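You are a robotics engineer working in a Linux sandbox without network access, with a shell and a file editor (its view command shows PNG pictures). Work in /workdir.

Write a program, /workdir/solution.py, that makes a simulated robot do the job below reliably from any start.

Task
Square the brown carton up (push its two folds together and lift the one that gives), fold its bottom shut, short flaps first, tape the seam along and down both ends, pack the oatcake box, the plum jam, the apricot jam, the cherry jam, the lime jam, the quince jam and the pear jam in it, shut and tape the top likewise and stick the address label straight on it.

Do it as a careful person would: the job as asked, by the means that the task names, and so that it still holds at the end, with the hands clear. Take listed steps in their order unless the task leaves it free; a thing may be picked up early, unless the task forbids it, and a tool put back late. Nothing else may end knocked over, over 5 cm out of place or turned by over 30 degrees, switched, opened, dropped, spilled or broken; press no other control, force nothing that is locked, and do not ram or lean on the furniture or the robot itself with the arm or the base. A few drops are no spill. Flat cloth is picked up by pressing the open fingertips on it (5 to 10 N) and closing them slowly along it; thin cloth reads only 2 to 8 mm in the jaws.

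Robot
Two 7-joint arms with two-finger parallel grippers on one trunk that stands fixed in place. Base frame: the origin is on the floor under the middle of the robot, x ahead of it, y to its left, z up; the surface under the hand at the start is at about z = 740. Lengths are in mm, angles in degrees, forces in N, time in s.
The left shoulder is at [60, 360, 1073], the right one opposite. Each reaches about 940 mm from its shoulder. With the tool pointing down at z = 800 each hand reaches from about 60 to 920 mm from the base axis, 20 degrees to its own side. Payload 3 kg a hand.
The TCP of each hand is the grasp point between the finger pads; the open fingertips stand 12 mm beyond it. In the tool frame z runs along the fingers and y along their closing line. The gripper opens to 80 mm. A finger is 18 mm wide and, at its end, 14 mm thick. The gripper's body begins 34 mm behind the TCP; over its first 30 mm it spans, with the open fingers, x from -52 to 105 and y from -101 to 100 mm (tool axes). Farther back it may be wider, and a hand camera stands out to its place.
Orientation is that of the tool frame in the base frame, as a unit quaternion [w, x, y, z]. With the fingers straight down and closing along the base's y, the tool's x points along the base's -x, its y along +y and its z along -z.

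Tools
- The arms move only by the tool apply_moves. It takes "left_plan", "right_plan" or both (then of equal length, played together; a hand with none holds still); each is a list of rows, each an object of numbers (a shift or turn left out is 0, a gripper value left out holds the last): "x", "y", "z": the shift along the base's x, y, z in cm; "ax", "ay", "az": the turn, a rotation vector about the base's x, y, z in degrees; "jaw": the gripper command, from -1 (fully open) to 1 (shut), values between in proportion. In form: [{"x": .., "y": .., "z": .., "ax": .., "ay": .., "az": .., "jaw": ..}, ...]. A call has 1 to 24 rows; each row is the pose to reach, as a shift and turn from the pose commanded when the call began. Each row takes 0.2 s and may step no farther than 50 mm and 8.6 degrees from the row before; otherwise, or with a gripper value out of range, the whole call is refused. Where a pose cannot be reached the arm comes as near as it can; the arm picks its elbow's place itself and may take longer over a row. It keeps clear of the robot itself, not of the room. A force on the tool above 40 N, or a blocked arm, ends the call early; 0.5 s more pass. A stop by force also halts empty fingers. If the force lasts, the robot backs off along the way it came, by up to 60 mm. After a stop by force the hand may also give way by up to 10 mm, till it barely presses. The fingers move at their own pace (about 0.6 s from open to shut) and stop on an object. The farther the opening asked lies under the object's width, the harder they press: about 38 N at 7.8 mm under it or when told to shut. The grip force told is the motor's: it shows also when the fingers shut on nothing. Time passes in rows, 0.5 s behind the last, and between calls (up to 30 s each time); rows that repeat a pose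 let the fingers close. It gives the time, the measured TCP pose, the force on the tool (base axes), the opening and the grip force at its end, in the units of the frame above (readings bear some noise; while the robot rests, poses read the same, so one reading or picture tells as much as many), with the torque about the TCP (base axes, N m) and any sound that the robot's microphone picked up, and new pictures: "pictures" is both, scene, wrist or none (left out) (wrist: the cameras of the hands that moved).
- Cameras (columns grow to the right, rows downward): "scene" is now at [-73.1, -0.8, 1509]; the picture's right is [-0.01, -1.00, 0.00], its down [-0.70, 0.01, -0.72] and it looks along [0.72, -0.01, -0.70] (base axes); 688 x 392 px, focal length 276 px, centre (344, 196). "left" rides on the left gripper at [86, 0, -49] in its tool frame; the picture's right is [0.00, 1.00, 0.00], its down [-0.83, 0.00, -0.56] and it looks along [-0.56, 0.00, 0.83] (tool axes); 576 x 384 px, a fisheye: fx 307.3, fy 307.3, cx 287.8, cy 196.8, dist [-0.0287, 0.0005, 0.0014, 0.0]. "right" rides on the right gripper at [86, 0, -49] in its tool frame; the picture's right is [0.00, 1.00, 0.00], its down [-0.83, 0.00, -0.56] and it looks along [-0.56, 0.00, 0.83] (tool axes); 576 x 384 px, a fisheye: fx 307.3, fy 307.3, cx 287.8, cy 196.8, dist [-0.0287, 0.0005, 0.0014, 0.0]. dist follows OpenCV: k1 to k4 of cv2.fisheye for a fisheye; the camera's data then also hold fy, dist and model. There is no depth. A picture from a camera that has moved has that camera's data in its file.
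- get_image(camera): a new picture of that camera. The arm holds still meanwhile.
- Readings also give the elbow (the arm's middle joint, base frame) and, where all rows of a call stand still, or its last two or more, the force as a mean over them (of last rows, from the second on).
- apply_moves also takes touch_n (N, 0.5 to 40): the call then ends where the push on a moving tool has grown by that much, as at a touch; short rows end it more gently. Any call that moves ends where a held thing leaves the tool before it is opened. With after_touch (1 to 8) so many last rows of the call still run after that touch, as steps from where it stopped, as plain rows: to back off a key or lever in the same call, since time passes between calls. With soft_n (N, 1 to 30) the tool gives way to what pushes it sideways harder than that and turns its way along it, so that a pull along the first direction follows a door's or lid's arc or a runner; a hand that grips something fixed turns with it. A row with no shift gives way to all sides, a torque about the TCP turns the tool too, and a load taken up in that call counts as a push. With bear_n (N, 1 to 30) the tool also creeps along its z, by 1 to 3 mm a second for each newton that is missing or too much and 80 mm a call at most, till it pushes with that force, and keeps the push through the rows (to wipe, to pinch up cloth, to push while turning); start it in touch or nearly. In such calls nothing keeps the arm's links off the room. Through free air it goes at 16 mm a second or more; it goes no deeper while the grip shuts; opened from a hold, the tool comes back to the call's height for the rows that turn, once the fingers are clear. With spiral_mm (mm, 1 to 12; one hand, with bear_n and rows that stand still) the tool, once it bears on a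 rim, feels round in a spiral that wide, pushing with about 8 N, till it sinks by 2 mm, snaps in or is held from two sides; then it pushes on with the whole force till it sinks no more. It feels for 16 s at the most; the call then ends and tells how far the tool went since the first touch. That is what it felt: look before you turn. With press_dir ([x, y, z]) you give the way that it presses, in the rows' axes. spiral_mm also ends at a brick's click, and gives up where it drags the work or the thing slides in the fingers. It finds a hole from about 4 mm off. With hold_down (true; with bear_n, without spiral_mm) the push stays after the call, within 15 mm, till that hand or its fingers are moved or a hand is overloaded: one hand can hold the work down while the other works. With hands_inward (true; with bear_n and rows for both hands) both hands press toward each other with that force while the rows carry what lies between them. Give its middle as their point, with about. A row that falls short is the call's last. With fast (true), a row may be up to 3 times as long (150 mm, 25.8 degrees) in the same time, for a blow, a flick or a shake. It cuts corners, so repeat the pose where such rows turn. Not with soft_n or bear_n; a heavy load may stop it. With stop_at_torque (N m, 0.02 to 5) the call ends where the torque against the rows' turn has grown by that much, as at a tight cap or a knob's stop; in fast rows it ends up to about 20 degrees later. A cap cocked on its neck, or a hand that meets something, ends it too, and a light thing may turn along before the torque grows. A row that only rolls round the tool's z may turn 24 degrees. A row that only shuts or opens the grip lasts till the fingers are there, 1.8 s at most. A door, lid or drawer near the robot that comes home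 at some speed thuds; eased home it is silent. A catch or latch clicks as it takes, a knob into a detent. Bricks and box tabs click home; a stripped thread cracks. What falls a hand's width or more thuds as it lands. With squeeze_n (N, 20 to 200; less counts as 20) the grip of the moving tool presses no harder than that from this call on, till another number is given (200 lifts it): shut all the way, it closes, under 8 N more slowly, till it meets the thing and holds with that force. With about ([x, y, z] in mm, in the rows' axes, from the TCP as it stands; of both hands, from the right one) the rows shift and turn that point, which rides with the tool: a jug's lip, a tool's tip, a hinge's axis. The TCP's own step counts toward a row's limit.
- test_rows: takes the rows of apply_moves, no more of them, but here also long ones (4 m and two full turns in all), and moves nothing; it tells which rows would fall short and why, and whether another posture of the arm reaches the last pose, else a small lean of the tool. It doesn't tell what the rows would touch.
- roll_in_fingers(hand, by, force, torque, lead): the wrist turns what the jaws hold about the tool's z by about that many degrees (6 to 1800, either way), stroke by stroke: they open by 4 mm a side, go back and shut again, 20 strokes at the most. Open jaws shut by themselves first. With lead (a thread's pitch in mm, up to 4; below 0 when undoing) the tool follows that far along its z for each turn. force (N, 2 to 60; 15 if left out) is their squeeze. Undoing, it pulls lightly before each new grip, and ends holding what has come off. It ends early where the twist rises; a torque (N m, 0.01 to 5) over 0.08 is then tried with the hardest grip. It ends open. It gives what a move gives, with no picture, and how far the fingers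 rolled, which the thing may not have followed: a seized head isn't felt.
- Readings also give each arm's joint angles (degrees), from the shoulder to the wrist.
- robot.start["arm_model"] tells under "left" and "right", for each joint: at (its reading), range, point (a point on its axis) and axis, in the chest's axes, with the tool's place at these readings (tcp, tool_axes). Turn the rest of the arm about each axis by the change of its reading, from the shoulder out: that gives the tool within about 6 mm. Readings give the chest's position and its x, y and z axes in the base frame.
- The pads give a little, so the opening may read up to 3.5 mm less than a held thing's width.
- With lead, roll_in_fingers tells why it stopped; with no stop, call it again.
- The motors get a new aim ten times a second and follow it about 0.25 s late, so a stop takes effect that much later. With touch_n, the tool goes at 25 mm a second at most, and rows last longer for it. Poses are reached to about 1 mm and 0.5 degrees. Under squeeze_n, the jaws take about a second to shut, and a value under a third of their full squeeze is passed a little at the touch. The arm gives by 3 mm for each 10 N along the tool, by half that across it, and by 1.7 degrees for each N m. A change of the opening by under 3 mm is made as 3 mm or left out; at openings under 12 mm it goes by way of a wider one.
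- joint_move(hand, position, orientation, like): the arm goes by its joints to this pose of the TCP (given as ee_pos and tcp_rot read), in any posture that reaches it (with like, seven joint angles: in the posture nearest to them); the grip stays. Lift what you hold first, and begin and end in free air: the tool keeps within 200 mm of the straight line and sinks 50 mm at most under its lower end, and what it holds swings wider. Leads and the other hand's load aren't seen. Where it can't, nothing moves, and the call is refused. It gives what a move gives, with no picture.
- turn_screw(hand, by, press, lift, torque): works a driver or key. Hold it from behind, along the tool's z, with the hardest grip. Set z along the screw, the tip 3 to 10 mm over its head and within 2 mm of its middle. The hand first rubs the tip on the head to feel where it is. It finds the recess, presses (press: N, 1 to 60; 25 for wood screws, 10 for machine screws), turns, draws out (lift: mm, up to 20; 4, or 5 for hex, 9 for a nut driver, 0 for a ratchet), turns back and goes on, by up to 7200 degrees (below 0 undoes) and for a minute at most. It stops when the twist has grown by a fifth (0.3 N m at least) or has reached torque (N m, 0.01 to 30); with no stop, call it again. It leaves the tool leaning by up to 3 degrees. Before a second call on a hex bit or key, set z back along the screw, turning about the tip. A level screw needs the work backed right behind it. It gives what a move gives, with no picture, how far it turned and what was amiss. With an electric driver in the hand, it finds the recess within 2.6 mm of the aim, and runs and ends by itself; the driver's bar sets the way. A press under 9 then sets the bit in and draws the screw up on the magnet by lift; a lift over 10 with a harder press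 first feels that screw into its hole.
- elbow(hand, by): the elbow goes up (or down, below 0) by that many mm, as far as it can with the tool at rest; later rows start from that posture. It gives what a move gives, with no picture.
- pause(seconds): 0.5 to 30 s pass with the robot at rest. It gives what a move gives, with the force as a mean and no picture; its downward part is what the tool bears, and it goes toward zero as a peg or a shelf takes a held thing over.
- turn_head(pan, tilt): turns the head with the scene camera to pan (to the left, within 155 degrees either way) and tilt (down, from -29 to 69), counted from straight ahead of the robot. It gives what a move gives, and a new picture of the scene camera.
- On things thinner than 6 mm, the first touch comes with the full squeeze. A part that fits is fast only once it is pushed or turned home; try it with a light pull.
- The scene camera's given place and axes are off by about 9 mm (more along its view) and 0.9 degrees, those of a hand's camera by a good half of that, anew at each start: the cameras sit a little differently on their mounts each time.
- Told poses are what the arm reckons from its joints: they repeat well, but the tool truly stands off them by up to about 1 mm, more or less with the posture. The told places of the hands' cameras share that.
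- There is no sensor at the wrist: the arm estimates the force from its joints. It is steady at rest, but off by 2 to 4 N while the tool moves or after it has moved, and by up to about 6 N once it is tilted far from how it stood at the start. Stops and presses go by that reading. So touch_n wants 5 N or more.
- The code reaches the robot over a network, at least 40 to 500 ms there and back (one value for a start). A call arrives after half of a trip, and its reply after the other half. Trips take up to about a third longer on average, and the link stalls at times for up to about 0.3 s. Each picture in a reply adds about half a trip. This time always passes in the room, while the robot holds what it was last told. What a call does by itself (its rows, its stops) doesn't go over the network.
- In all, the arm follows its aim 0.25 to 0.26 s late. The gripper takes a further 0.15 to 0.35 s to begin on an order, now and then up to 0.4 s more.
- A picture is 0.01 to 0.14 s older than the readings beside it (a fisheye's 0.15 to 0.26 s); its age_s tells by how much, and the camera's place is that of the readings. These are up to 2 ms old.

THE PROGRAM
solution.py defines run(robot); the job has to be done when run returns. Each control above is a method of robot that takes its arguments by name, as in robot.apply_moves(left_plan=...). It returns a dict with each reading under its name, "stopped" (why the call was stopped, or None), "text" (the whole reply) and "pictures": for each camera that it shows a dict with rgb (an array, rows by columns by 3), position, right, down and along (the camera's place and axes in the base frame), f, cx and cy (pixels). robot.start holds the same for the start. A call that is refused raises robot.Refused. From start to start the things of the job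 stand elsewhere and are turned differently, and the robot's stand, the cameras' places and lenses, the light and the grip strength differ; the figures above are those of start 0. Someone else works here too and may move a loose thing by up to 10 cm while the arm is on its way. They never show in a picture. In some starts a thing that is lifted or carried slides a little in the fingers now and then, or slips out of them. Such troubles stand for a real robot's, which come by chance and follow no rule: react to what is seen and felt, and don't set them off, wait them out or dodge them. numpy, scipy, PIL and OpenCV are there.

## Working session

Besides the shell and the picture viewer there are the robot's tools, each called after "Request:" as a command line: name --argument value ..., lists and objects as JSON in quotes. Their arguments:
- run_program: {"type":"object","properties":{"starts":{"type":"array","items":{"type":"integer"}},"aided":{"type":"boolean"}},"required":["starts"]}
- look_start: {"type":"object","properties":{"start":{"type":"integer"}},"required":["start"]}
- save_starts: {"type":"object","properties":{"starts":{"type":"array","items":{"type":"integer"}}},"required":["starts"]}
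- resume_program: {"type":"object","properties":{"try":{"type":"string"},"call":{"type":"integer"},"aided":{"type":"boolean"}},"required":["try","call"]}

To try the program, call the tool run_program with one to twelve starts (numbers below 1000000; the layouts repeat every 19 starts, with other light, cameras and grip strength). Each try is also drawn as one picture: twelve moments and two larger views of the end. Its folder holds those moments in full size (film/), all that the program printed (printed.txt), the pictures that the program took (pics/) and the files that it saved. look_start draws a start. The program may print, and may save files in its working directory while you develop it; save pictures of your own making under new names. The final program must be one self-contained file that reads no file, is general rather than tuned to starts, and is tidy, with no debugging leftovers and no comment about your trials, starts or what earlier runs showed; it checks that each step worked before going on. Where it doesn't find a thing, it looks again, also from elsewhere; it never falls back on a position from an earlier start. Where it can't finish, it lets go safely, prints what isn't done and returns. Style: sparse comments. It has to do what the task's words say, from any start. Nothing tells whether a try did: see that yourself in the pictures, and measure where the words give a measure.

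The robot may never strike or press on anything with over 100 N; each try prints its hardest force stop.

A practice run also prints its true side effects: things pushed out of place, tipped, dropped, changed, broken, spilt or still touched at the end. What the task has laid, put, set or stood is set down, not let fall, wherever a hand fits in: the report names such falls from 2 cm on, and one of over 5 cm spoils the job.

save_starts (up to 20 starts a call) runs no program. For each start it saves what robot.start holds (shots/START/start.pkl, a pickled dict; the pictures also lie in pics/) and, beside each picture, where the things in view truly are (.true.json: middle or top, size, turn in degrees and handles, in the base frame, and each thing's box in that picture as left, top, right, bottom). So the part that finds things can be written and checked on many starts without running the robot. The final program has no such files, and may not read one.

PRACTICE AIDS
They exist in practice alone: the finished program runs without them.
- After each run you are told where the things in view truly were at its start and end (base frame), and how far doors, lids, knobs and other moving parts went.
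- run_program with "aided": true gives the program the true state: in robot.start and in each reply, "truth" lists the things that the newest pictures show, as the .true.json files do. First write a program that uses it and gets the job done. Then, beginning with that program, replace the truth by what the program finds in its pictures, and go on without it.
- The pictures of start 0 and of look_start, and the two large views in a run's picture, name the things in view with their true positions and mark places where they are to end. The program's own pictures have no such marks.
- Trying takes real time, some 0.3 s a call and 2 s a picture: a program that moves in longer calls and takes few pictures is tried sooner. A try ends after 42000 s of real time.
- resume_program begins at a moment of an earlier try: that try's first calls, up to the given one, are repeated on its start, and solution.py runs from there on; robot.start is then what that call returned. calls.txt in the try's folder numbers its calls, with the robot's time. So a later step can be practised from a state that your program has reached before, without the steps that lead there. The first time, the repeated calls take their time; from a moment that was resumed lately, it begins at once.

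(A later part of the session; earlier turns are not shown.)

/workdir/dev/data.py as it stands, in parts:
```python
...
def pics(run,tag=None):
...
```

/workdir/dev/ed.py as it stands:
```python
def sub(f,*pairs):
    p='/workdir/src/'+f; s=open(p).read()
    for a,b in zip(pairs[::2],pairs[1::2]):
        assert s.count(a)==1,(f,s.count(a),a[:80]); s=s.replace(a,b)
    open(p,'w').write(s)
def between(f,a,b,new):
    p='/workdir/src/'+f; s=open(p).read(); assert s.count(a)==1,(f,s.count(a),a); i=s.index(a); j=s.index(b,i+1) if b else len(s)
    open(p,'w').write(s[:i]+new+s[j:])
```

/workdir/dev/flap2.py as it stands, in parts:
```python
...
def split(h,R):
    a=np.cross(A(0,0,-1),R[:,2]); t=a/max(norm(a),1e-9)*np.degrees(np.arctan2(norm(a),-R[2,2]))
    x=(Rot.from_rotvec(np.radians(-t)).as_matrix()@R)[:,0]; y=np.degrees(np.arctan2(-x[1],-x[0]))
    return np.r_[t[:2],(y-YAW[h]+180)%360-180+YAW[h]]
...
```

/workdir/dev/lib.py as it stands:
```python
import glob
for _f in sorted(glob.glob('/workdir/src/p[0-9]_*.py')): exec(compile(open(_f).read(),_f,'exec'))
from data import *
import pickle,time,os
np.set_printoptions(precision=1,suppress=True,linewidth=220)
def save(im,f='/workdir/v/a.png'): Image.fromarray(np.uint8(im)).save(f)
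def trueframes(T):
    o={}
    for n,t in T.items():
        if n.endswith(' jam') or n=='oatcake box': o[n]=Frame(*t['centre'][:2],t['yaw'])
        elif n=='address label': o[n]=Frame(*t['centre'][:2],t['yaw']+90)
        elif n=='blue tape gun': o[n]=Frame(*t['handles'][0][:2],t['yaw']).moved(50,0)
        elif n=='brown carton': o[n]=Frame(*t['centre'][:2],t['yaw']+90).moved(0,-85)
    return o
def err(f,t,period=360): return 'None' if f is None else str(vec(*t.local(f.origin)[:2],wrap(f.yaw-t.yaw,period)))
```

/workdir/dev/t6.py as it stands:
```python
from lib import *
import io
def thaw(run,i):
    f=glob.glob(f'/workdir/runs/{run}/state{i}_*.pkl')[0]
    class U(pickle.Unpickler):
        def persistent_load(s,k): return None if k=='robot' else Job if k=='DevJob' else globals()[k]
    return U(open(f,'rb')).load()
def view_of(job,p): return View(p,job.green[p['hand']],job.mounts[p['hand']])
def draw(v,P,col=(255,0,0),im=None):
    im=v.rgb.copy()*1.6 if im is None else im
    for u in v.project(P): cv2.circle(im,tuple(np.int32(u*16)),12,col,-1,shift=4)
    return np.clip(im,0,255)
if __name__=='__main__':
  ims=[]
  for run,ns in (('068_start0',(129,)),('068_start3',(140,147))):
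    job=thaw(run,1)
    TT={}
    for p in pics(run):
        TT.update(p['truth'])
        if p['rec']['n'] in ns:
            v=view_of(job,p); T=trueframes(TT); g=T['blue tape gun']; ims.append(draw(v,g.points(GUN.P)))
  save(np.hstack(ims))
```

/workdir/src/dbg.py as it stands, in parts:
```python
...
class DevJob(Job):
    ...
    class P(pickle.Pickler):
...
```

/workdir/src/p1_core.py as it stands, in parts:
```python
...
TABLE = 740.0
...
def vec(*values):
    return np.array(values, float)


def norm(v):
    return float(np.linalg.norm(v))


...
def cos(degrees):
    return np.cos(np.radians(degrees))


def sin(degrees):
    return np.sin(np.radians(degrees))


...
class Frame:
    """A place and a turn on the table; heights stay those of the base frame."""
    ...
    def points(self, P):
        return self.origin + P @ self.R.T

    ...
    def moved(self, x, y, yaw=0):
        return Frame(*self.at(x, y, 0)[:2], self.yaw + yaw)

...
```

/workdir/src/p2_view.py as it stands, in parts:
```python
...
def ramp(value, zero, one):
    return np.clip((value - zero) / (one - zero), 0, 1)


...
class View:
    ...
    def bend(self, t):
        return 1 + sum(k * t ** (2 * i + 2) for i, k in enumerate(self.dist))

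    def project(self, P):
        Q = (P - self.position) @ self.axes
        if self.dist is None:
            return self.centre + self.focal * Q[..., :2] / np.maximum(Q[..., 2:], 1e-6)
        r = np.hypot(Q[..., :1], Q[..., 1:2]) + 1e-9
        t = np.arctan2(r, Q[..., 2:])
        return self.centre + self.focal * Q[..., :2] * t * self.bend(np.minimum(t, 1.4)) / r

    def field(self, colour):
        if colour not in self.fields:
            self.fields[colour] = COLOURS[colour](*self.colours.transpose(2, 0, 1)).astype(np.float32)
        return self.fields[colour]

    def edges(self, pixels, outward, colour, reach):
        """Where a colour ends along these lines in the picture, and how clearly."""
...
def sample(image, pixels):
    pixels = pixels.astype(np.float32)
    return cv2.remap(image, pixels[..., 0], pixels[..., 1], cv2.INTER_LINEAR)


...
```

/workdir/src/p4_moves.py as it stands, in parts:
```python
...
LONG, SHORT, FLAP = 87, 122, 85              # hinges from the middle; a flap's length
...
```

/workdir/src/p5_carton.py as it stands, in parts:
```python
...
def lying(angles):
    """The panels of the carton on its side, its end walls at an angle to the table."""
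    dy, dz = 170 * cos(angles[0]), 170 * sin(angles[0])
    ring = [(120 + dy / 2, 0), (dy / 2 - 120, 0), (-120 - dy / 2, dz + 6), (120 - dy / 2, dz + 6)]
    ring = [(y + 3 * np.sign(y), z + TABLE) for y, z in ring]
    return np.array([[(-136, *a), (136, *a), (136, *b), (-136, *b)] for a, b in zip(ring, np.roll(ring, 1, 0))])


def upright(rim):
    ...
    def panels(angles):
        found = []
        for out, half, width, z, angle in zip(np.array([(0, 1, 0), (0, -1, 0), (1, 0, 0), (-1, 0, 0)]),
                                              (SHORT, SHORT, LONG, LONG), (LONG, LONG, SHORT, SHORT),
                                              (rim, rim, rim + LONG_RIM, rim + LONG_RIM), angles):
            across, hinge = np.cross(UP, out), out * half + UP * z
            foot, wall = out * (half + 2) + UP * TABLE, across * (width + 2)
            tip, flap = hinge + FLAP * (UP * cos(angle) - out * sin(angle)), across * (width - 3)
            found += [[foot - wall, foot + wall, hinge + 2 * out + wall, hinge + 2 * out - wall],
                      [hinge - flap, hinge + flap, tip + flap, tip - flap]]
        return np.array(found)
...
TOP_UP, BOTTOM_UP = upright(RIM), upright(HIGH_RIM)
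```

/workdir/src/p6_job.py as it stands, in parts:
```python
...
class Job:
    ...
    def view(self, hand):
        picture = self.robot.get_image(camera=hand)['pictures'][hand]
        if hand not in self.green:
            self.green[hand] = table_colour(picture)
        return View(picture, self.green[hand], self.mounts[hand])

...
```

View /workdir/v/a.png

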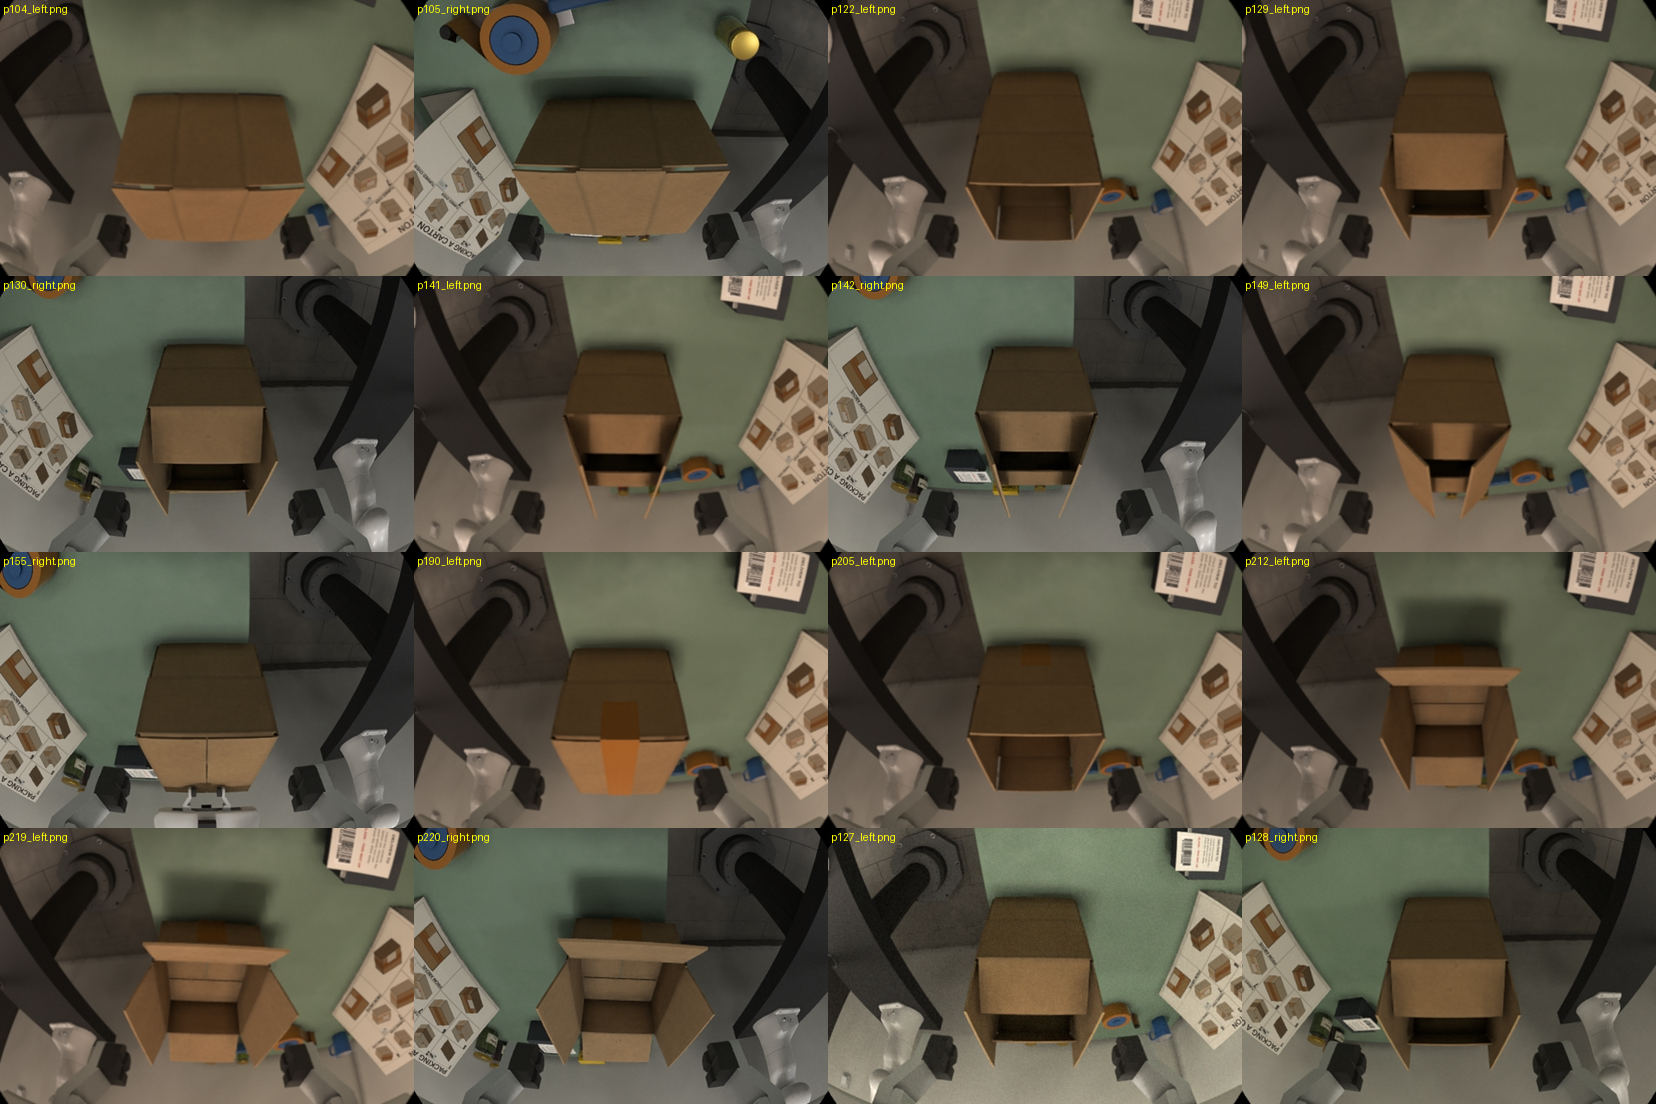

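```bash
cd /workdir/dev; python3 - <<'P'
from ed import *
sub('p2_view.py','''    def field(self, colour):''','''    def rays(self, pixels):
        flat = (pixels - self.centre) / self.focal
        t = r = np.linalg.norm(flat, axis=-1, keepdims=True) + 1e-9
        for _ in range(4):
            t = r / self.bend(t)
        return np.concatenate([flat / r * np.sin(t), np.cos(t)], -1) @ self.axes.T

    def field(self, colour):''')
s=open('/workdir/src/p5_carton.py').read().rstrip('\n')+'''


class Likeness:
    """Scores how well panels cover what is brown in a picture, and how well their borders lie on its edges."""

    def __init__(self, view, around, cell=3):
        pixels = view.project(around)
        low = np.maximum(pixels.min(0) - 40, 0)
        high = np.minimum(pixels.max(0) + 40, vec(*view.clear.shape[::-1]) - 1)
        grid = np.dstack(np.meshgrid(np.arange(low[0], high[0], cell), np.arange(low[1], high[1], cell)))
        self.shape, self.eye = grid.shape[:2], view.position
        self.rays = np.float32(view.rays(grid).reshape(-1, 3).T)
        clear = sample(view.clear, grid)
        brown, light = (sample(cv2.blur(f, (cell, cell)), grid) for f in (view.field('brown'), view.colours[..., 2]))
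        self.cover = (2 * brown - 1) * clear * ramp(light, -2.2, -1.4)
        self.borders = []
        for axis in 0, 1:
            change = abs(np.diff(light, axis=axis)) / .25 + abs(np.diff(brown, axis=axis)) / .5
            self.borders.append((np.tanh(change) - .3) * np.delete(clear, 0, axis))

    def labels(self, panels):
        """The number of the nearest panel in each direction, 0 for none."""
        corner = panels[:, 0]
        inverse = np.linalg.inv(np.stack([panels[:, 1] - corner, panels[:, 3] - corner, corner - self.eye], 2))
        labels, nearest = np.zeros(self.rays.shape[1], np.uint8), np.zeros(self.rays.shape[1], np.float32)
        for k, (a, b, nearness) in enumerate(np.float32(inverse) @ self.rays, 1):
            hit = (np.minimum(a, b) > 0) & (np.maximum(np.maximum(a, b), nearest) < nearness)
            labels[hit], nearest[hit] = k, nearness[hit]
        return labels.reshape(self.shape)

    def score(self, panels):
        labels = self.labels(panels)
        return self.cover[labels > 0].sum() + sum(b[np.diff(labels, axis=axis) > 0].sum() for axis, b in enumerate(self.borders))

    def match(self, panels):
        """From -1 to 1: how brown the panels are, less how brown the band round them is."""
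        inside = np.uint8(self.labels(panels) > 0)
        band = cv2.dilate(inside, np.ones((9, 9))) - inside
        return (self.cover[inside > 0].sum() / (inside.sum() + 1) - self.cover[band > 0].sum() / (band.sum() + 1)) / 2


def fit_carton(views, frame, shape, angles, choices=()):
    """The carton's frame and the angles of its shape, each out of some choices, and how well that matches."""
    scorers = [Likeness(view, frame.points(shape(angles).reshape(-1, 3))) for view in views]

    def panels(x):
        return frame.moved(*x[:3]).points(shape(x[3:]))

    def best(options):
        return max(options, key=lambda x: sum(scorer.score(panels(x)) for scorer in scorers))

    def climb(x, step, axes):
        for _ in range(12):
            before = x
            for axis in axes:
                x = best([x, x + step * axis, x - step * axis])
            if x is before:
                break
        return x

    x = vec(0, 0, 0, *angles)
    axes = np.diag(vec(1, 1, .5, *[1.5] * len(angles)))[:None if len(choices) else 3]
    for step in 12, 4:
        x = climb(x, step, axes[:3])
    for step in 3, 1.5:
        for i in range(3, len(axes)):
            x = best([x] + [np.r_[x[:i], a, x[i + 1:]] for a in choices])
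        x = climb(x, step, axes)
    x = climb(x, .6, axes)
    return frame.moved(*x[:3]), list(x[3:]), min(scorer.match(panels(x)) for scorer in scorers)


'''
open('/workdir/src/p5_carton.py','w').write(s)
P
cat > t11.py <<'P'
from t6 import *
import re,ast
def cases(run):
    L=log(run); P={p['rec']['n']:p for p in pics(run)}; job=None
    for r in L:
        if r['call']=='say' and r['text'].startswith('CARTON') and 'true' in r['text']:
            m=re.match(r'CARTON (\w+) (\d) guess (\(.*?\)) (\[.*?\]) got .* true (\(.*?\)) (\[.*?\])',r['text'])
            if job is None:
                f=sorted(glob.glob(f'/workdir/runs/{run}/state*_*.pkl'))[0]; job=thaw(run,int(f.split('state')[1].split('_')[0]))
            sh={'lying':lying,'top':TOP_UP,'bottom':BOTTOM_UP}[m[1]]; g,ga,t,ta=map(ast.literal_eval,m.groups()[2:])
            yield run,r['n'],m[1],sh,[view_of(job,P[r['n']-i]) for i in range(int(m[2]))][::-1],Frame(*g),ga,Frame(*t),ta
def show(v,P):
    S=Likeness(v,P.reshape(-1,3),1); lab=S.labels(P); px=v.project(P.reshape(-1,3)); lo=np.maximum(px.min(0)-40,0).astype(int)
    im=np.clip(v.rgb*1.5,0,255); e=(np.diff(lab,axis=0)[:,1:]>0)|(np.diff(lab,axis=1)[1:]>0); j,i=np.nonzero(e); im[np.minimum(j+lo[1],383),np.minimum(i+lo[0],575)]=(0,255,255); return im
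if __name__=='__main__':
  rng=np.random.default_rng(0); hard=os.environ.get('H')
  for run in sys.argv[1:]:
    for run,n,name,sh,views,g,ga,t,ta in cases(run):
        if hard: g=g.moved(*rng.uniform(-1,1,3)*(25,25,8)); ga=[rng.choice([0,30,50,85]) for a in ga]
        t0=time.time(); f,a,m=fit_carton(views,g,sh,ga,range(0,131,6) if sh is lying else range(-72,91,6))
        print(run,n,name,len(views),err(f,t),ta,vec(*a)-ta,round(m,2),round(time.time()-t0,1))
P
OMP_NUM_THREADS=1 python3 t11.py 070_start0 070_start3 070_start11
```

```text
070_start0 105 lying 2 [-2.7  1.5  0.6] [81] [0.8] 0.72 0.1
070_start0 123 bottom 2 [-1.6 -1.7 -0.3] [0, 0, 0, 0] [ 3.1  0.9 -0.9  0. ] 0.82 0.5
070_start0 130 bottom 2 [-2.   1.  -0.2] [50, 50, 0, 0] [-1.1 -3.8 -1.4  0.9] 0.8 0.5
070_start0 142 bottom 2 [-0.6 -1.3 -0.2] [84, 84, 24, 24] [-1.8 -2.8  1.8 -1.4] 0.83 0.6
070_start0 150 bottom 2 [-0.5 -0.1 -0.3] [87, 87, 43, 43] [-2.1 -2.1  1.1  1.2] 0.86 0.4
070_start0 155 bottom 1 [-1.5  6.8 -0.8] [90, 90, 90, 90] [ -11.1 -147.8    0.     0. ] 0.83 0.2
070_start0 191 bottom 2 [-2.1  1.5  0.8] [90, 90, 90, 90] [ 4.5 -0.9 -2.7 -2.7] 0.79 0.5
070_start0 206 top 2 [-0.9 -0.1 -0.1] [0, 0, 0, 1] [ 0.   0.  -0.9 -1. ] 0.82 0.4
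070_start0 213 top 2 [-2.1  0.   0. ] [-58, -58, 0, 1] [79.2 76.  -0.9 -0.1] 0.74 0.5
070_start0 220 top 2 [0.4 0.6 0.3] [-57, -57, -18, -17] [72.8 77.2  1.4 -1. ] 0.69 0.6
070_start3 103 lying 2 [ 1.4  2.  -2. ] [83] [2.] 0.73 0.1
070_start3 121 bottom 2 [-1.6  0.9 -0.3] [0, 0, 0, 0] [ 0.   0.  -1.4  0.9] 0.82 0.4
070_start3 128 bottom 2 [ 0.1  0.6 -0.2] [52, 52, 0, 0] [-1.1 -3.1  0.   0. ] 0.81 0.4
070_start11 116 lying 2 [ 0.2  3.8 -0.4] [82] [2.] 0.71 0.1
```

```bash
cd /workdir/dev; cat > t12.py <<'P'
from t11 import *
ims=[]
for run,n,name,sh,views,g,ga,t,ta in cases('070_start0'):
    if n in (105,130,155,213):
        v=views[-1]; v0=views[0]
        crop=lambda a:cv2.resize(a[80:350,130:450],None,fx=1.3,fy=1.3)
        b=lambda v:np.dstack([v.field('brown')*255]*3)
        ims.append(np.hstack([crop(show(v0,t.points(sh(ta)))),crop(b(v0)),crop(show(v,t.points(sh(ta)))),crop(b(v))]))
save(np.vstack(ims))
P
python3 t12.py
```

```text
(no output)
```

View /workdir/v/a.png

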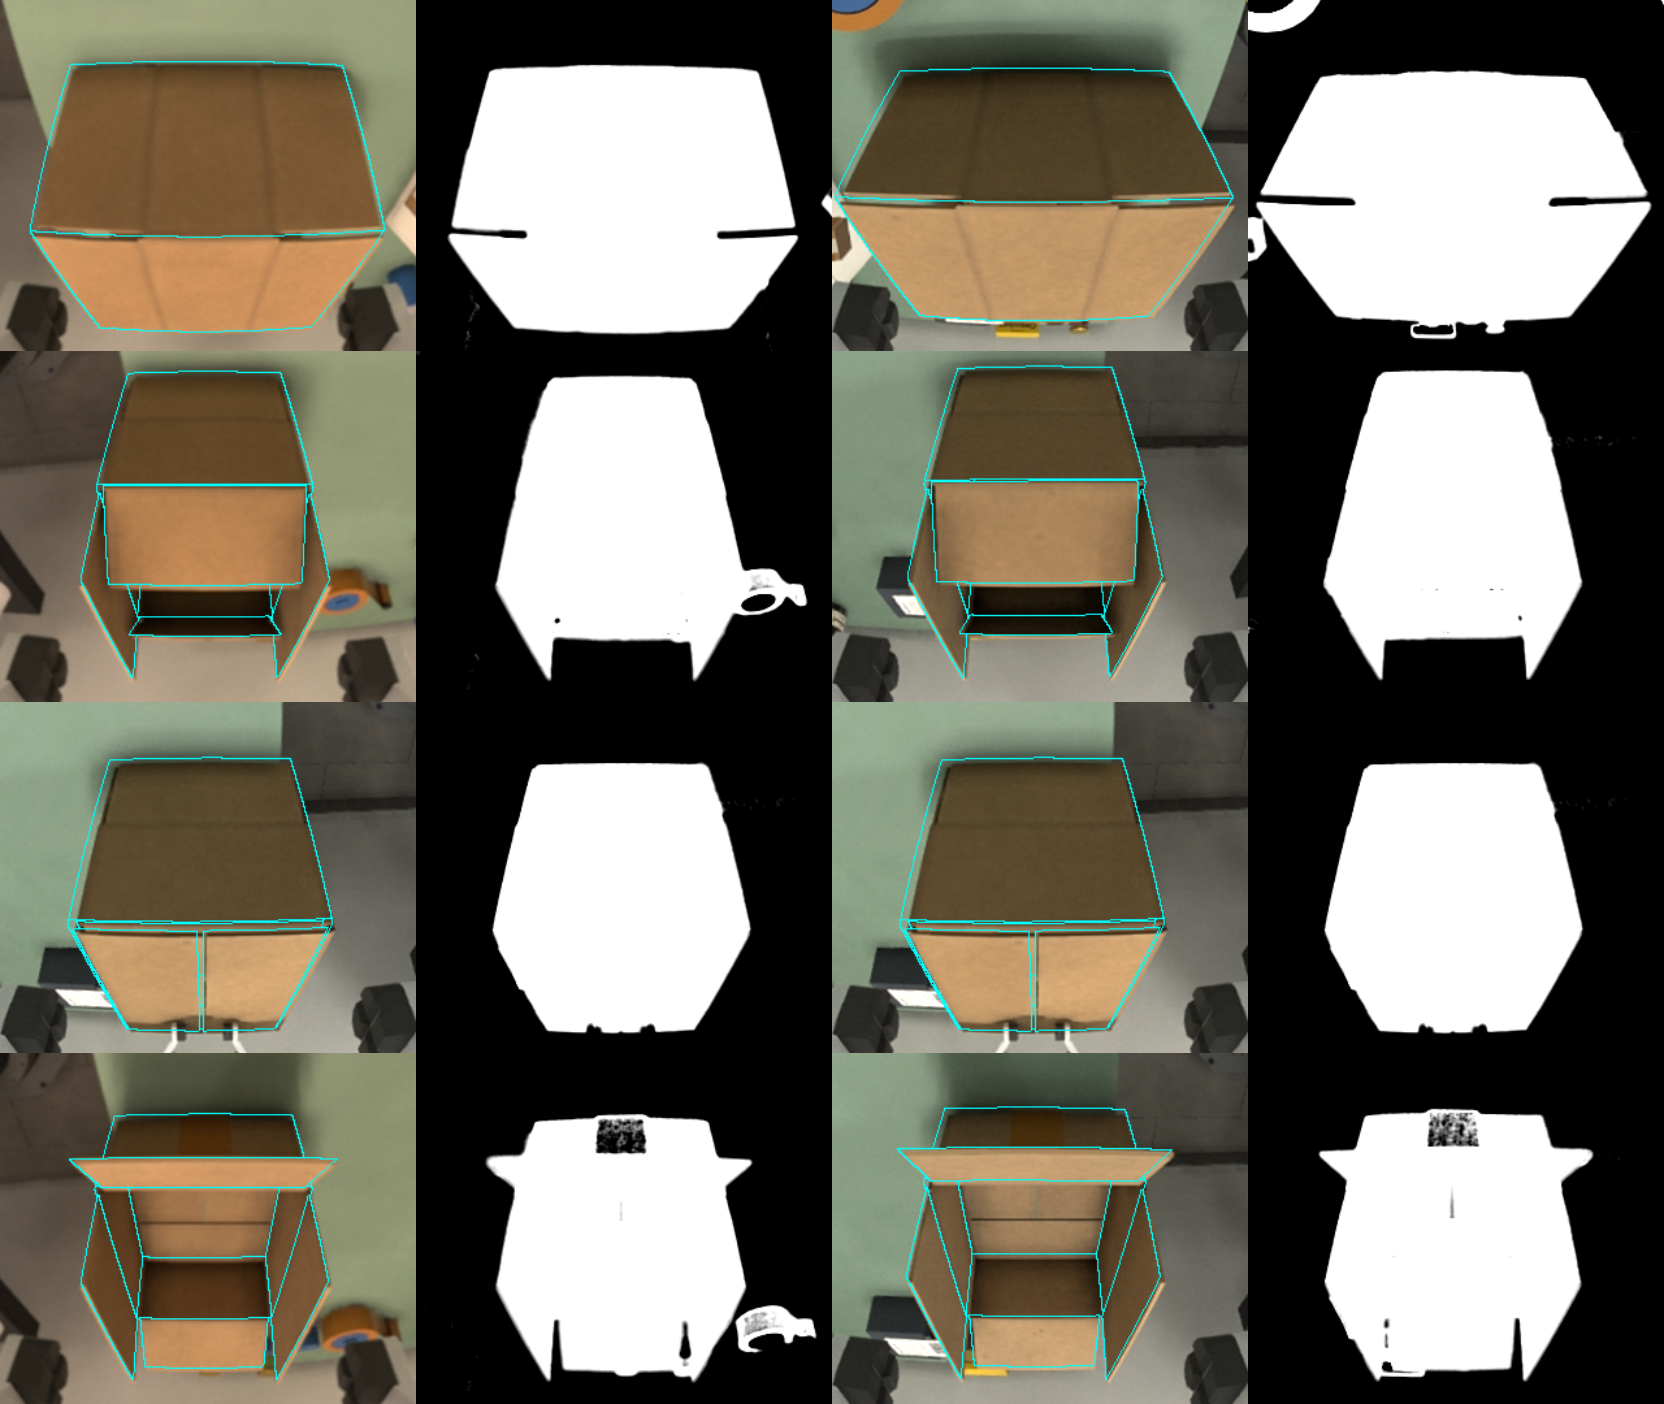

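```bash
cd /workdir/dev; python3 - <<'P'
from ed import *
sub('p5_carton.py','[[(-136, *a), (136, *a), (136, *b), (-136, *b)]','[[(-134, *a), (134, *a), (134, *b), (-134, *b)]',
'''        found = []
''','''        found = [[(-LONG, -SHORT, TABLE + 8), (LONG, -SHORT, TABLE + 8), (LONG, SHORT, TABLE + 8), (-LONG, SHORT, TABLE + 8)]]
''')
P
sed -i 's/range(0,131,6) if sh is lying else range(-72,91,6)/range(0,131,6) if sh is lying else range(-72,91,6) if len(views)>1 else ()/' t11.py
OMP_NUM_THREADS=1 python3 t11.py 070_start0 070_start3 070_start11 068_start0 068_start3 2>&1 | tail -42; H=1 OMP_NUM_THREADS=1 python3 t11.py 070_start0 070_start3 070_start11
```

```text
070_start0 105 lying 2 [-1.8 -0.6 -2. ] [81] [0.8] 0.71 0.1
070_start0 123 bottom 2 [-1.  1.  0.] [0, 0, 0, 0] [ 0.  -0.9 -0.9 -0.9] 0.82 0.6
070_start0 130 bottom 2 [-2.   0.1 -0.2] [50, 50, 0, 0] [-2.9 -1.1 -1.4  0.9] 0.8 0.5
070_start0 142 bottom 2 [ 0.1 -4.   0.2] [84, 84, 24, 24] [ 0.  -3.8  2.6 -2.2] 0.84 0.5
070_start0 150 bottom 2 [-1.1 -0.2 -0.1] [87, 87, 43, 43] [-1.2 -2.1  1.1  0.4] 0.88 0.5
070_start0 155 bottom 1 [-1.5  5.9 -0.8] [90, 90, 90, 90] [0. 0. 0. 0.] 0.83 0.1
070_start0 191 bottom 2 [-2.1  1.5  0.8] [90, 90, 90, 90] [ 4.5 -0.9 -2.7 -2.7] 0.79 0.6
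070_start0 206 top 2 [-0.9 -0.1 -0.1] [0, 0, 0, 1] [ 0.   0.  -0.9 -1. ] 0.82 0.5
070_start0 213 top 2 [-0.9 -0.   0. ] [-58, -58, 0, 1] [ 0.  0.  0. -1.] 0.79 0.5
070_start0 220 top 2 [-0.5  0.5  0. ] [-57, -57, -18, -17] [-1.  -1.   0.9 -0.1] 0.74 0.6
070_start3 103 lying 2 [-1.3  1.  -0.9] [83] [2.] 0.73 0.1
070_start3 121 bottom 2 [-1.6  0.9 -0.3] [0, 0, 0, 0] [ 0.   0.  -1.4  0.9] 0.82 0.5
070_start3 128 bottom 2 [ 0.1  0.6 -0.2] [52, 52, 0, 0] [-1.1 -3.1  0.   0. ] 0.81 0.5
070_start11 116 lying 2 [-0.9  2.2 -1.4] [82] [2.] 0.7 0.1
068_start0 80 lying 2 [-1.7  0.9 -1.8] [81] [0.8] 0.73 0.1
068_start0 94 bottom 2 [-1.9  0.2  0. ] [0, 0, 0, 0] [ 0.   0.  -1.4  0. ] 0.82 0.5
068_start0 101 bottom 2 [-1.1 -0.6 -0.2] [50, 50, 0, 0] [-2.9 -1.1  0.   0. ] 0.8 0.5
068_start0 113 bottom 2 [-0.5  1.4 -0.4] [84, 84, 24, 24] [-1.3 -1.5 -1.4 -1.4] 0.83 0.6
068_start0 121 bottom 2 [-1.4  1.5  0.1] [87, 87, 43, 43] [-2.1 -1.2  0.6  1.1] 0.87 0.5
068_start0 126 bottom 1 [-1.8  7.6 -0.1] [90, 90, 90, 90] [0. 0. 0. 0.] 0.83 0.1
068_start0 167 bottom 2 [-2.4  1.9 -0.2] [90, 90, 90, 90] [-2.2 12.2 -4.7 -1.3] 0.77 0.6
068_start0 181 top 2 [-0.4 -0.1 -0.5] [0, 0, 0, 1] [ 0.  0.  0. -1.] 0.83 0.5
068_start0 188 top 2 [-1.   0.   0.3] [-57, -58, 0, 1] [-1.  0.  0. -1.] 0.79 0.5
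068_start0 195 top 2 [ 0.1 -0.4  0. ] [-57, -58, -19, -17] [-1.   0.   1.9 -1. ] 0.73 0.6
068_start0 308 top 2 [-1.3 -0.2 -0.1] [-57, -58, -18, -17] [-0.1  0.   0.  -0.1] 0.67 0.6
068_start0 317 top 2 [ 0.   0.  -0.3] [46, 45, -18, -17] [-1.8 -2.5  1.4 -1. ] 0.76 0.6
068_start0 329 top 2 [-1.4 -0.1 -0.1] [85, 84, 27, 26] [-3.2  0.9  0.1  2. ] 0.86 0.5
068_start0 338 top 2 [-1.5  0.  -0.3] [87, 87, 43, 43] [-0.9 -2.1  0.6  0.4] 0.9 0.4
068_start0 344 top 1 [-1.9  4.1 -0.4] [90, 90, 90, 90] [0. 0. 0. 0.] 0.93 0.1
068_start3 91 lying 2 [-1.2 -0.3 -1.1] [84] [0.] 0.73 0.1
068_start3 105 bottom 2 [-1.1 -0.2  0. ] [0, 0, 0, 0] [ 4.5  0.  -0.9  0. ] 0.82 0.6
068_start3 112 bottom 2 [-0.6  0.1  0. ] [51, 51, 0, 0] [-0.1 -3.  -0.9  0. ] 0.81 0.6
068_start3 124 bottom 2 [ 0.1  1.3 -0.6] [84, 84, 24, 23] [-2.2 -0.6  0.  -1.2] 0.84 0.6
068_start3 132 bottom 2 [-0.5  1.9 -0.4] [87, 87, 44, 44] [-2.1  0.   0.1  1. ] 0.88 0.5
068_start3 137 bottom 1 [-1.3  7.1 -0.1] [90, 90, 90, 90] [0. 0. 0. 0.] 0.84 0.1
070_start0 105 lying 2 [-1.8  1.7 87.7] [81] [14.2] 0.62 0.3
070_start0 123 bottom 2 [-1.8  1.4 -0.3] [0, 0, 0, 0] [ 0.  -0.9 -1.4  0. ] 0.81 0.6
070_start0 130 bottom 2 [-1.   0.3  0.1] [50, 50, 0, 0] [-2.9 -1.1  0.   0. ] 0.81 0.6
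070_start0 142 bottom 2 [-1.3  0.  -1. ] [84, 84, 24, 24] [-0.4 -3.2 -0.9  0. ] 0.85 0.6
070_start0 150 bottom 2 [-0.6 -1.5 -0.4] [87, 87, 43, 43] [-0.8 -1.7  1.2  1.2] 0.88 0.6
070_start0 155 bottom 1 [-4.4  5.4  1.7] [90, 90, 90, 90] [-40.  -5.  -5. -60.] 0.77 0.0
070_start0 191 bottom 2 [-2.3 -2.7 -1.4] [90, 90, 90, 90] [ -2.2 -18.9   0.    0. ] 0.79 0.5
070_start0 206 top 2 [-0.7 -0.7 -0.3] [0, 0, 0, 1] [-1.4  0.   0.  -1. ] 0.82 0.5
070_start0 213 top 2 [-0.8  0.8 -0.4] [-58, -58, 0, 1] [ 0.2 -0.5  0.  -1. ] 0.78 0.5
070_start0 220 top 2 [-0.9  0.7 -0.1] [-57, -57, -18, -17] [-0.1 -0.8  0.9 -0.1] 0.75 0.5
070_start3 103 lying 2 [ -1.2  -0.4 -88.4] [83] [9.1] 0.63 0.3
070_start3 121 bottom 2 [-1.2  2.6 -0.1] [0, 0, 0, 0] [ 1.5 -2.2 -1.5  0. ] 0.82 0.6
070_start3 128 bottom 2 [ 0.   1.  -0.1] [52, 52, 0, 0] [-4.  -2.6  0.   0. ] 0.8 0.5
070_start11 116 lying 2 [-0.7  2.1 -0.9] [82] [0.2] 0.71 0.1
```

```bash
cd /workdir/dev; python3 - <<'P'
from ed import *
between('p5_carton.py','class Likeness:',None,'''class Likeness:
    """Scores how well panels cover what is brown in a picture, and how well their borders lie on its edges."""

    def __init__(self, view, around, cell, spare, blur, edges):
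        pixels = view.project(around)
        low = np.maximum(pixels.min(0) - spare, 0)
        high = np.maximum(low + 30, np.minimum(pixels.max(0) + spare, view.clear.shape[::-1]))
        grid = np.dstack(np.meshgrid(np.arange(low[0], high[0], cell), np.arange(low[1], high[1], cell)))
        self.shape, self.eye = grid.shape[:2], view.position
        self.rays = np.float32(view.rays(grid).reshape(-1, 3).T)
        clear = sample(view.clear, grid)
        brown, light = (sample(cv2.GaussianBlur(f, (0, 0), blur), grid) for f in (view.field('brown'), view.colours[..., 2]))
        self.cover = (2 * brown - 1) * clear * ramp(light, -2.2, -1.4)
        changes = [abs(np.diff(light, axis=axis)) / .25 + abs(np.diff(brown, axis=axis)) / .5 for axis in (0, 1)]
        self.borders = [(np.tanh(c) - .3) * np.delete(clear, 0, axis) for axis, c in enumerate(changes) if edges]

    def labels(self, panels):
        """The number of the nearest panel in each direction, 0 for none."""
        corner = panels[:, 0]
        inverse = np.linalg.inv(np.stack([panels[:, 1] - corner, panels[:, 3] - corner, corner - self.eye], 2))
        labels, nearest = np.zeros(self.rays.shape[1], np.uint8), np.zeros(self.rays.shape[1], np.float32)
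        for k, (a, b, nearness) in enumerate(np.float32(inverse) @ self.rays, 1):
            hit = (np.minimum(a, b) > 0) & (np.maximum(np.maximum(a, b), nearest) < nearness)
            labels[hit], nearest[hit] = k, nearness[hit]
        return labels.reshape(self.shape)

    def score(self, panels):
        labels = self.labels(panels)
        return self.cover[labels > 0].sum() + sum(b[np.diff(labels, axis=axis) > 0].sum() for axis, b in enumerate(self.borders))

    def match(self, panels):
        """From -1 to 1: how brown the panels are, less how brown the band round them is."""
        inside = np.uint8(self.labels(panels) > 0)
        band = cv2.dilate(inside, np.ones((17, 17))) - inside
        return (self.cover[inside > 0].sum() / (inside.sum() + 1) - self.cover[band > 0].sum() / (band.sum() + 1)) / 2


def fit_carton(views, frame, shape, angles, choices=()):
    """The carton's frame and the angles of its shape, each out of some choices, and how well that matches."""
    def panels(x):
        return frame.moved(*x[:3]).points(shape(x[3:]))

    def best(options):
        return max(options, key=lambda x: sum(scorer.score(panels(x)) for scorer in scorers))

    def climb(x, steps):
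        for _ in range(12):
            before = x
            for step in steps:
                x = best([x, x + step, x - step])
            if x is before:
                break
        return x

    x = vec(0, 0, 0, *angles)
    steps = np.diag(vec(1, 1, .4, *[1.5] * len(angles)))[:None if len(choices) else 3]
    for size in 12, 4, 1.5:
        scorers = [Likeness(view, panels(x).reshape(-1, 3), 3, 70, 1, True) for view in views]
        for i in range(3, len(steps)):
            x = best([x] + [np.r_[x[:i], a, x[i + 1:]] for a in choices])
        x = climb(x, size * steps)
    scorers = [Likeness(view, panels(x).reshape(-1, 3), 1.5, 18, 4, False) for view in views]
    for size in 1.2, .4:
        x = climb(x, size * steps[:3])
    return frame.moved(*x[:3]), list(x[3:]), min(scorer.match(panels(x)) for scorer in scorers)


''')
P
sed -i 's/Likeness(v,P.reshape(-1,3),1)/Likeness(v,P.reshape(-1,3),1,40,1,0)/' t11.py
OMP_NUM_THREADS=1 python3 t11.py 070_start0 070_start3 070_start11 068_start0 068_start3 2>&1 | grep -v " 1 \[" | tail -42 & H=1 OMP_NUM_THREADS=1 python3 t11.py 070_start0 070_start3 070_start11 068_start0 | grep -v " 1 \[" > /tmp/h.txt; wait; echo; cut -d' ' -f2- /tmp/h.txt
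```

```text
070_start0 105 lying 2 [-1.2 -0.3 -0.7] [81] [0.8] 0.67 0.2
070_start0 123 bottom 2 [-1.   0.2 -0.2] [0, 0, 0, 0] [0. 0. 0. 0.] 0.76 0.8
070_start0 130 bottom 2 [-2.  -0.5  0.3] [50, 50, 0, 0] [-2.  -2.  -2.2  0. ] 0.74 0.8
070_start0 142 bottom 2 [-1.1 -0.5 -0.1] [84, 84, 24, 24] [-1.5 -2.2  1.8  0. ] 0.79 1.0
070_start0 150 bottom 2 [-1.3 -0.8  0.1] [87, 87, 43, 43] [-3.  -0.8  2.   1.2] 0.81 0.8
070_start0 191 bottom 2 [-1.5  1.  -0.4] [90, 90, 90, 90] [ 30.  -20.2   0.    0. ] 0.75 0.9
070_start0 206 top 2 [-0.6 -0.7 -0.3] [0, 0, 0, 1] [ 0.  0.  0. -1.] 0.75 0.8
070_start0 213 top 2 [-1.1  0.4 -0.3] [-58, -58, 0, 1] [ 0.  0.  0. -1.] 0.71 0.8
070_start0 220 top 2 [-0.9  0.5  0.1] [-57, -57, -18, -17] [-1. -1.  0. -1.] 0.67 0.9
070_start3 103 lying 2 [-0.6 -0.5 -1.8] [83] [1.] 0.68 0.2
070_start3 121 bottom 2 [-0.6  0.3 -0.3] [0, 0, 0, 0] [ 0.   0.  -2.2  0. ] 0.75 0.9
070_start3 128 bottom 2 [-0.5  0.4 -0.4] [52, 52, 0, 0] [-2. -4.  0.  0.] 0.74 0.8
070_start11 116 lying 2 [-0.7  2.9 -1.3] [82] [2.] 0.66 0.2
068_start0 80 lying 2 [-1.1  0.8 -0. ] [81] [0.8] 0.67 0.2
068_start0 94 bottom 2 [-1.9  0.4  0. ] [0, 0, 0, 0] [ 0.   0.  -2.2  0. ] 0.76 0.8
068_start0 101 bottom 2 [-0.9 -0.   0.3] [50, 50, 0, 0] [-2. -2.  0.  0.] 0.74 0.8
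068_start0 113 bottom 2 [-0.9 -0.8 -0.6] [84, 84, 24, 24] [-2.2 -2.2 -2.2  0. ] 0.79 0.9
068_start0 121 bottom 2 [-1.9 -0.3 -0.1] [87, 87, 43, 43] [-0.8 -3.   2.   2. ] 0.81 0.8
068_start0 167 bottom 2 [-1.6 -0.1 -0.2] [90, 90, 90, 90] [ 4.5 12.  -3.8 -2.2] 0.73 1.0
068_start0 181 top 2 [-0.6  0.1 -0.2] [0, 0, 0, 1] [ 0.  0.  0. -1.] 0.75 0.8
068_start0 188 top 2 [-1.  -0.4  0.1] [-57, -58, 0, 1] [-1.  0.  0. -1.] 0.71 0.8
068_start0 195 top 2 [-0.7 -0.5 -0.2] [-57, -58, -19, -17] [-1.  0.  1. -1.] 0.67 0.9
068_start0 308 top 2 [-1.6  0.1 -0.1] [-57, -58, -18, -17] [ 0.8 -2.   0.   0.5] 0.6 1.0
068_start0 317 top 2 [-0.4 -1.2 -0.5] [46, 45, -18, -17] [-1.8 -0.8  2.2 -1. ] 0.7 0.9
068_start0 329 top 2 [-1.2 -0.9 -0.3] [85, 84, 27, 26] [-2.2  0.   1.   2. ] 0.79 0.7
068_start0 338 top 2 [-1.5 -0.8 -0.3] [87, 87, 43, 43] [ 0.  -3.  -0.2  1.2] 0.82 0.8
068_start3 91 lying 2 [-1.   0.2 -0.1] [84] [0.] 0.67 0.3
068_start3 105 bottom 2 [-0.9 -0.2 -0.5] [0, 0, 0, 0] [-2.2  0.   0.   0. ] 0.76 0.8
068_start3 112 bottom 2 [-0.4 -0.1 -0.2] [51, 51, 0, 0] [-1. -3.  0.  0.] 0.74 0.8
068_start3 124 bottom 2 [-0.5 -1.1 -0.3] [84, 84, 24, 23] [-2.2 -2.2  0.  -1.2] 0.78 0.8
068_start3 132 bottom 2 [-0.9 -0.2 -0.3] [87, 87, 44, 44] [ 0.8 -3.   1.   1. ] 0.81 0.9

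105 lying 2 [-1.5 -0.3 -0.8] [81] [0.8] 0.67 0.2
123 bottom 2 [-1.1 -0.1 -0.4] [0, 0, 0, 0] [0. 0. 0. 0.] 0.76 0.9
130 bottom 2 [-0.5 -0.6 -0. ] [50, 50, 0, 0] [-2.  -2.   1.5 -1.5] 0.74 1.0
142 bottom 2 [-1.4 -0.7 -0.6] [84, 84, 24, 24] [-2.2  0.   0.   2.2] 0.79 0.9
150 bottom 2 [-1.6 -0.5  0.1] [87, 87, 43, 43] [-0.8 -0.8  1.2  1.2] 0.81 0.9
191 bottom 2 [-1.7 -0.4 -0.2] [90, 90, 90, 90] [-20.2  30.    0.    0. ] 0.73 1.1
206 top 2 [-0.7 -0.9 -0.3] [0, 0, 0, 1] [ 0.  0.  0. -1.] 0.75 0.9
213 top 2 [-1.1  1.4 -0.3] [-58, -58, 0, 1] [ 1.8 -2.   0.  -1. ] 0.7 0.9
220 top 2 [-0.7  0.  -0.1] [-57, -57, -18, -17] [-1.5 -0.8  0.  -1. ] 0.68 1.0
103 lying 2 [-1.  -0.5 -2.6] [83] [1.] 0.67 0.2
121 bottom 2 [-0.5  1.2 -0.2] [0, 0, 0, 0] [0. 0. 0. 0.] 0.75 0.9
128 bottom 2 [-0.2 -0.8 -0.4] [52, 52, 0, 0] [-1.8 -1.8  0.   0. ] 0.74 0.9
116 lying 2 [-0.9  2.4 -0.8] [82] [-0.2] 0.65 0.2
80 lying 2 [-1.3  0.8 -0.2] [81] [0.8] 0.67 0.3
94 bottom 2 [-1.3 -0.1  0.3] [0, 0, 0, 0] [0. 0. 0. 0.] 0.76 0.9
101 bottom 2 [-1.  -0.2  0.2] [50, 50, 0, 0] [-2. -2.  0.  0.] 0.74 0.8
113 bottom 2 [-1.  -1.6 -0.3] [84, 84, 24, 24] [-2.2 -2.2 -2.2  0. ] 0.79 0.9
121 bottom 2 [-1.4 -0.8  0.1] [87, 87, 43, 43] [-0.8 -3.   1.2  1.2] 0.81 1.0
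167 bottom 2 [-2.  -0.4 -0.3] [90, 90, 90, 90] [ 0.   2.2 -2.2 -2.2] 0.72 1.0
181 top 2 [-0.8  0.  -0.4] [0, 0, 0, 1] [ 0.  0.  0. -1.] 0.75 0.8
188 top 2 [-1.1 -0.4  0.1] [-57, -58, 0, 1] [-1.5  0.2  0.  -1. ] 0.71 1.0
195 top 2 [-0.5 -0.3 -0.1] [-57, -58, -19, -17] [-0.8  0.2  1.  -1. ] 0.67 0.9
308 top 2 [-1.3 -0.3  0. ] [-57, -58, -18, -17] [ 0.8  0.2  0.  -1. ] 0.61 1.0
317 top 2 [-0.5 -1.  -0.4] [46, 45, -18, -17] [-1.8 -0.8  1.5 -1. ] 0.7 1.0
329 top 2 [-1.5 -0.1 -0.6] [85, 84, 27, 26] [-1.   0.  -0.8  1.8] 0.78 0.8
338 top 2 [-1.4 -0.4 -0.3] [87, 87, 43, 43] [ 0.2 -3.   1.2  1.2] 0.82 0.8
```

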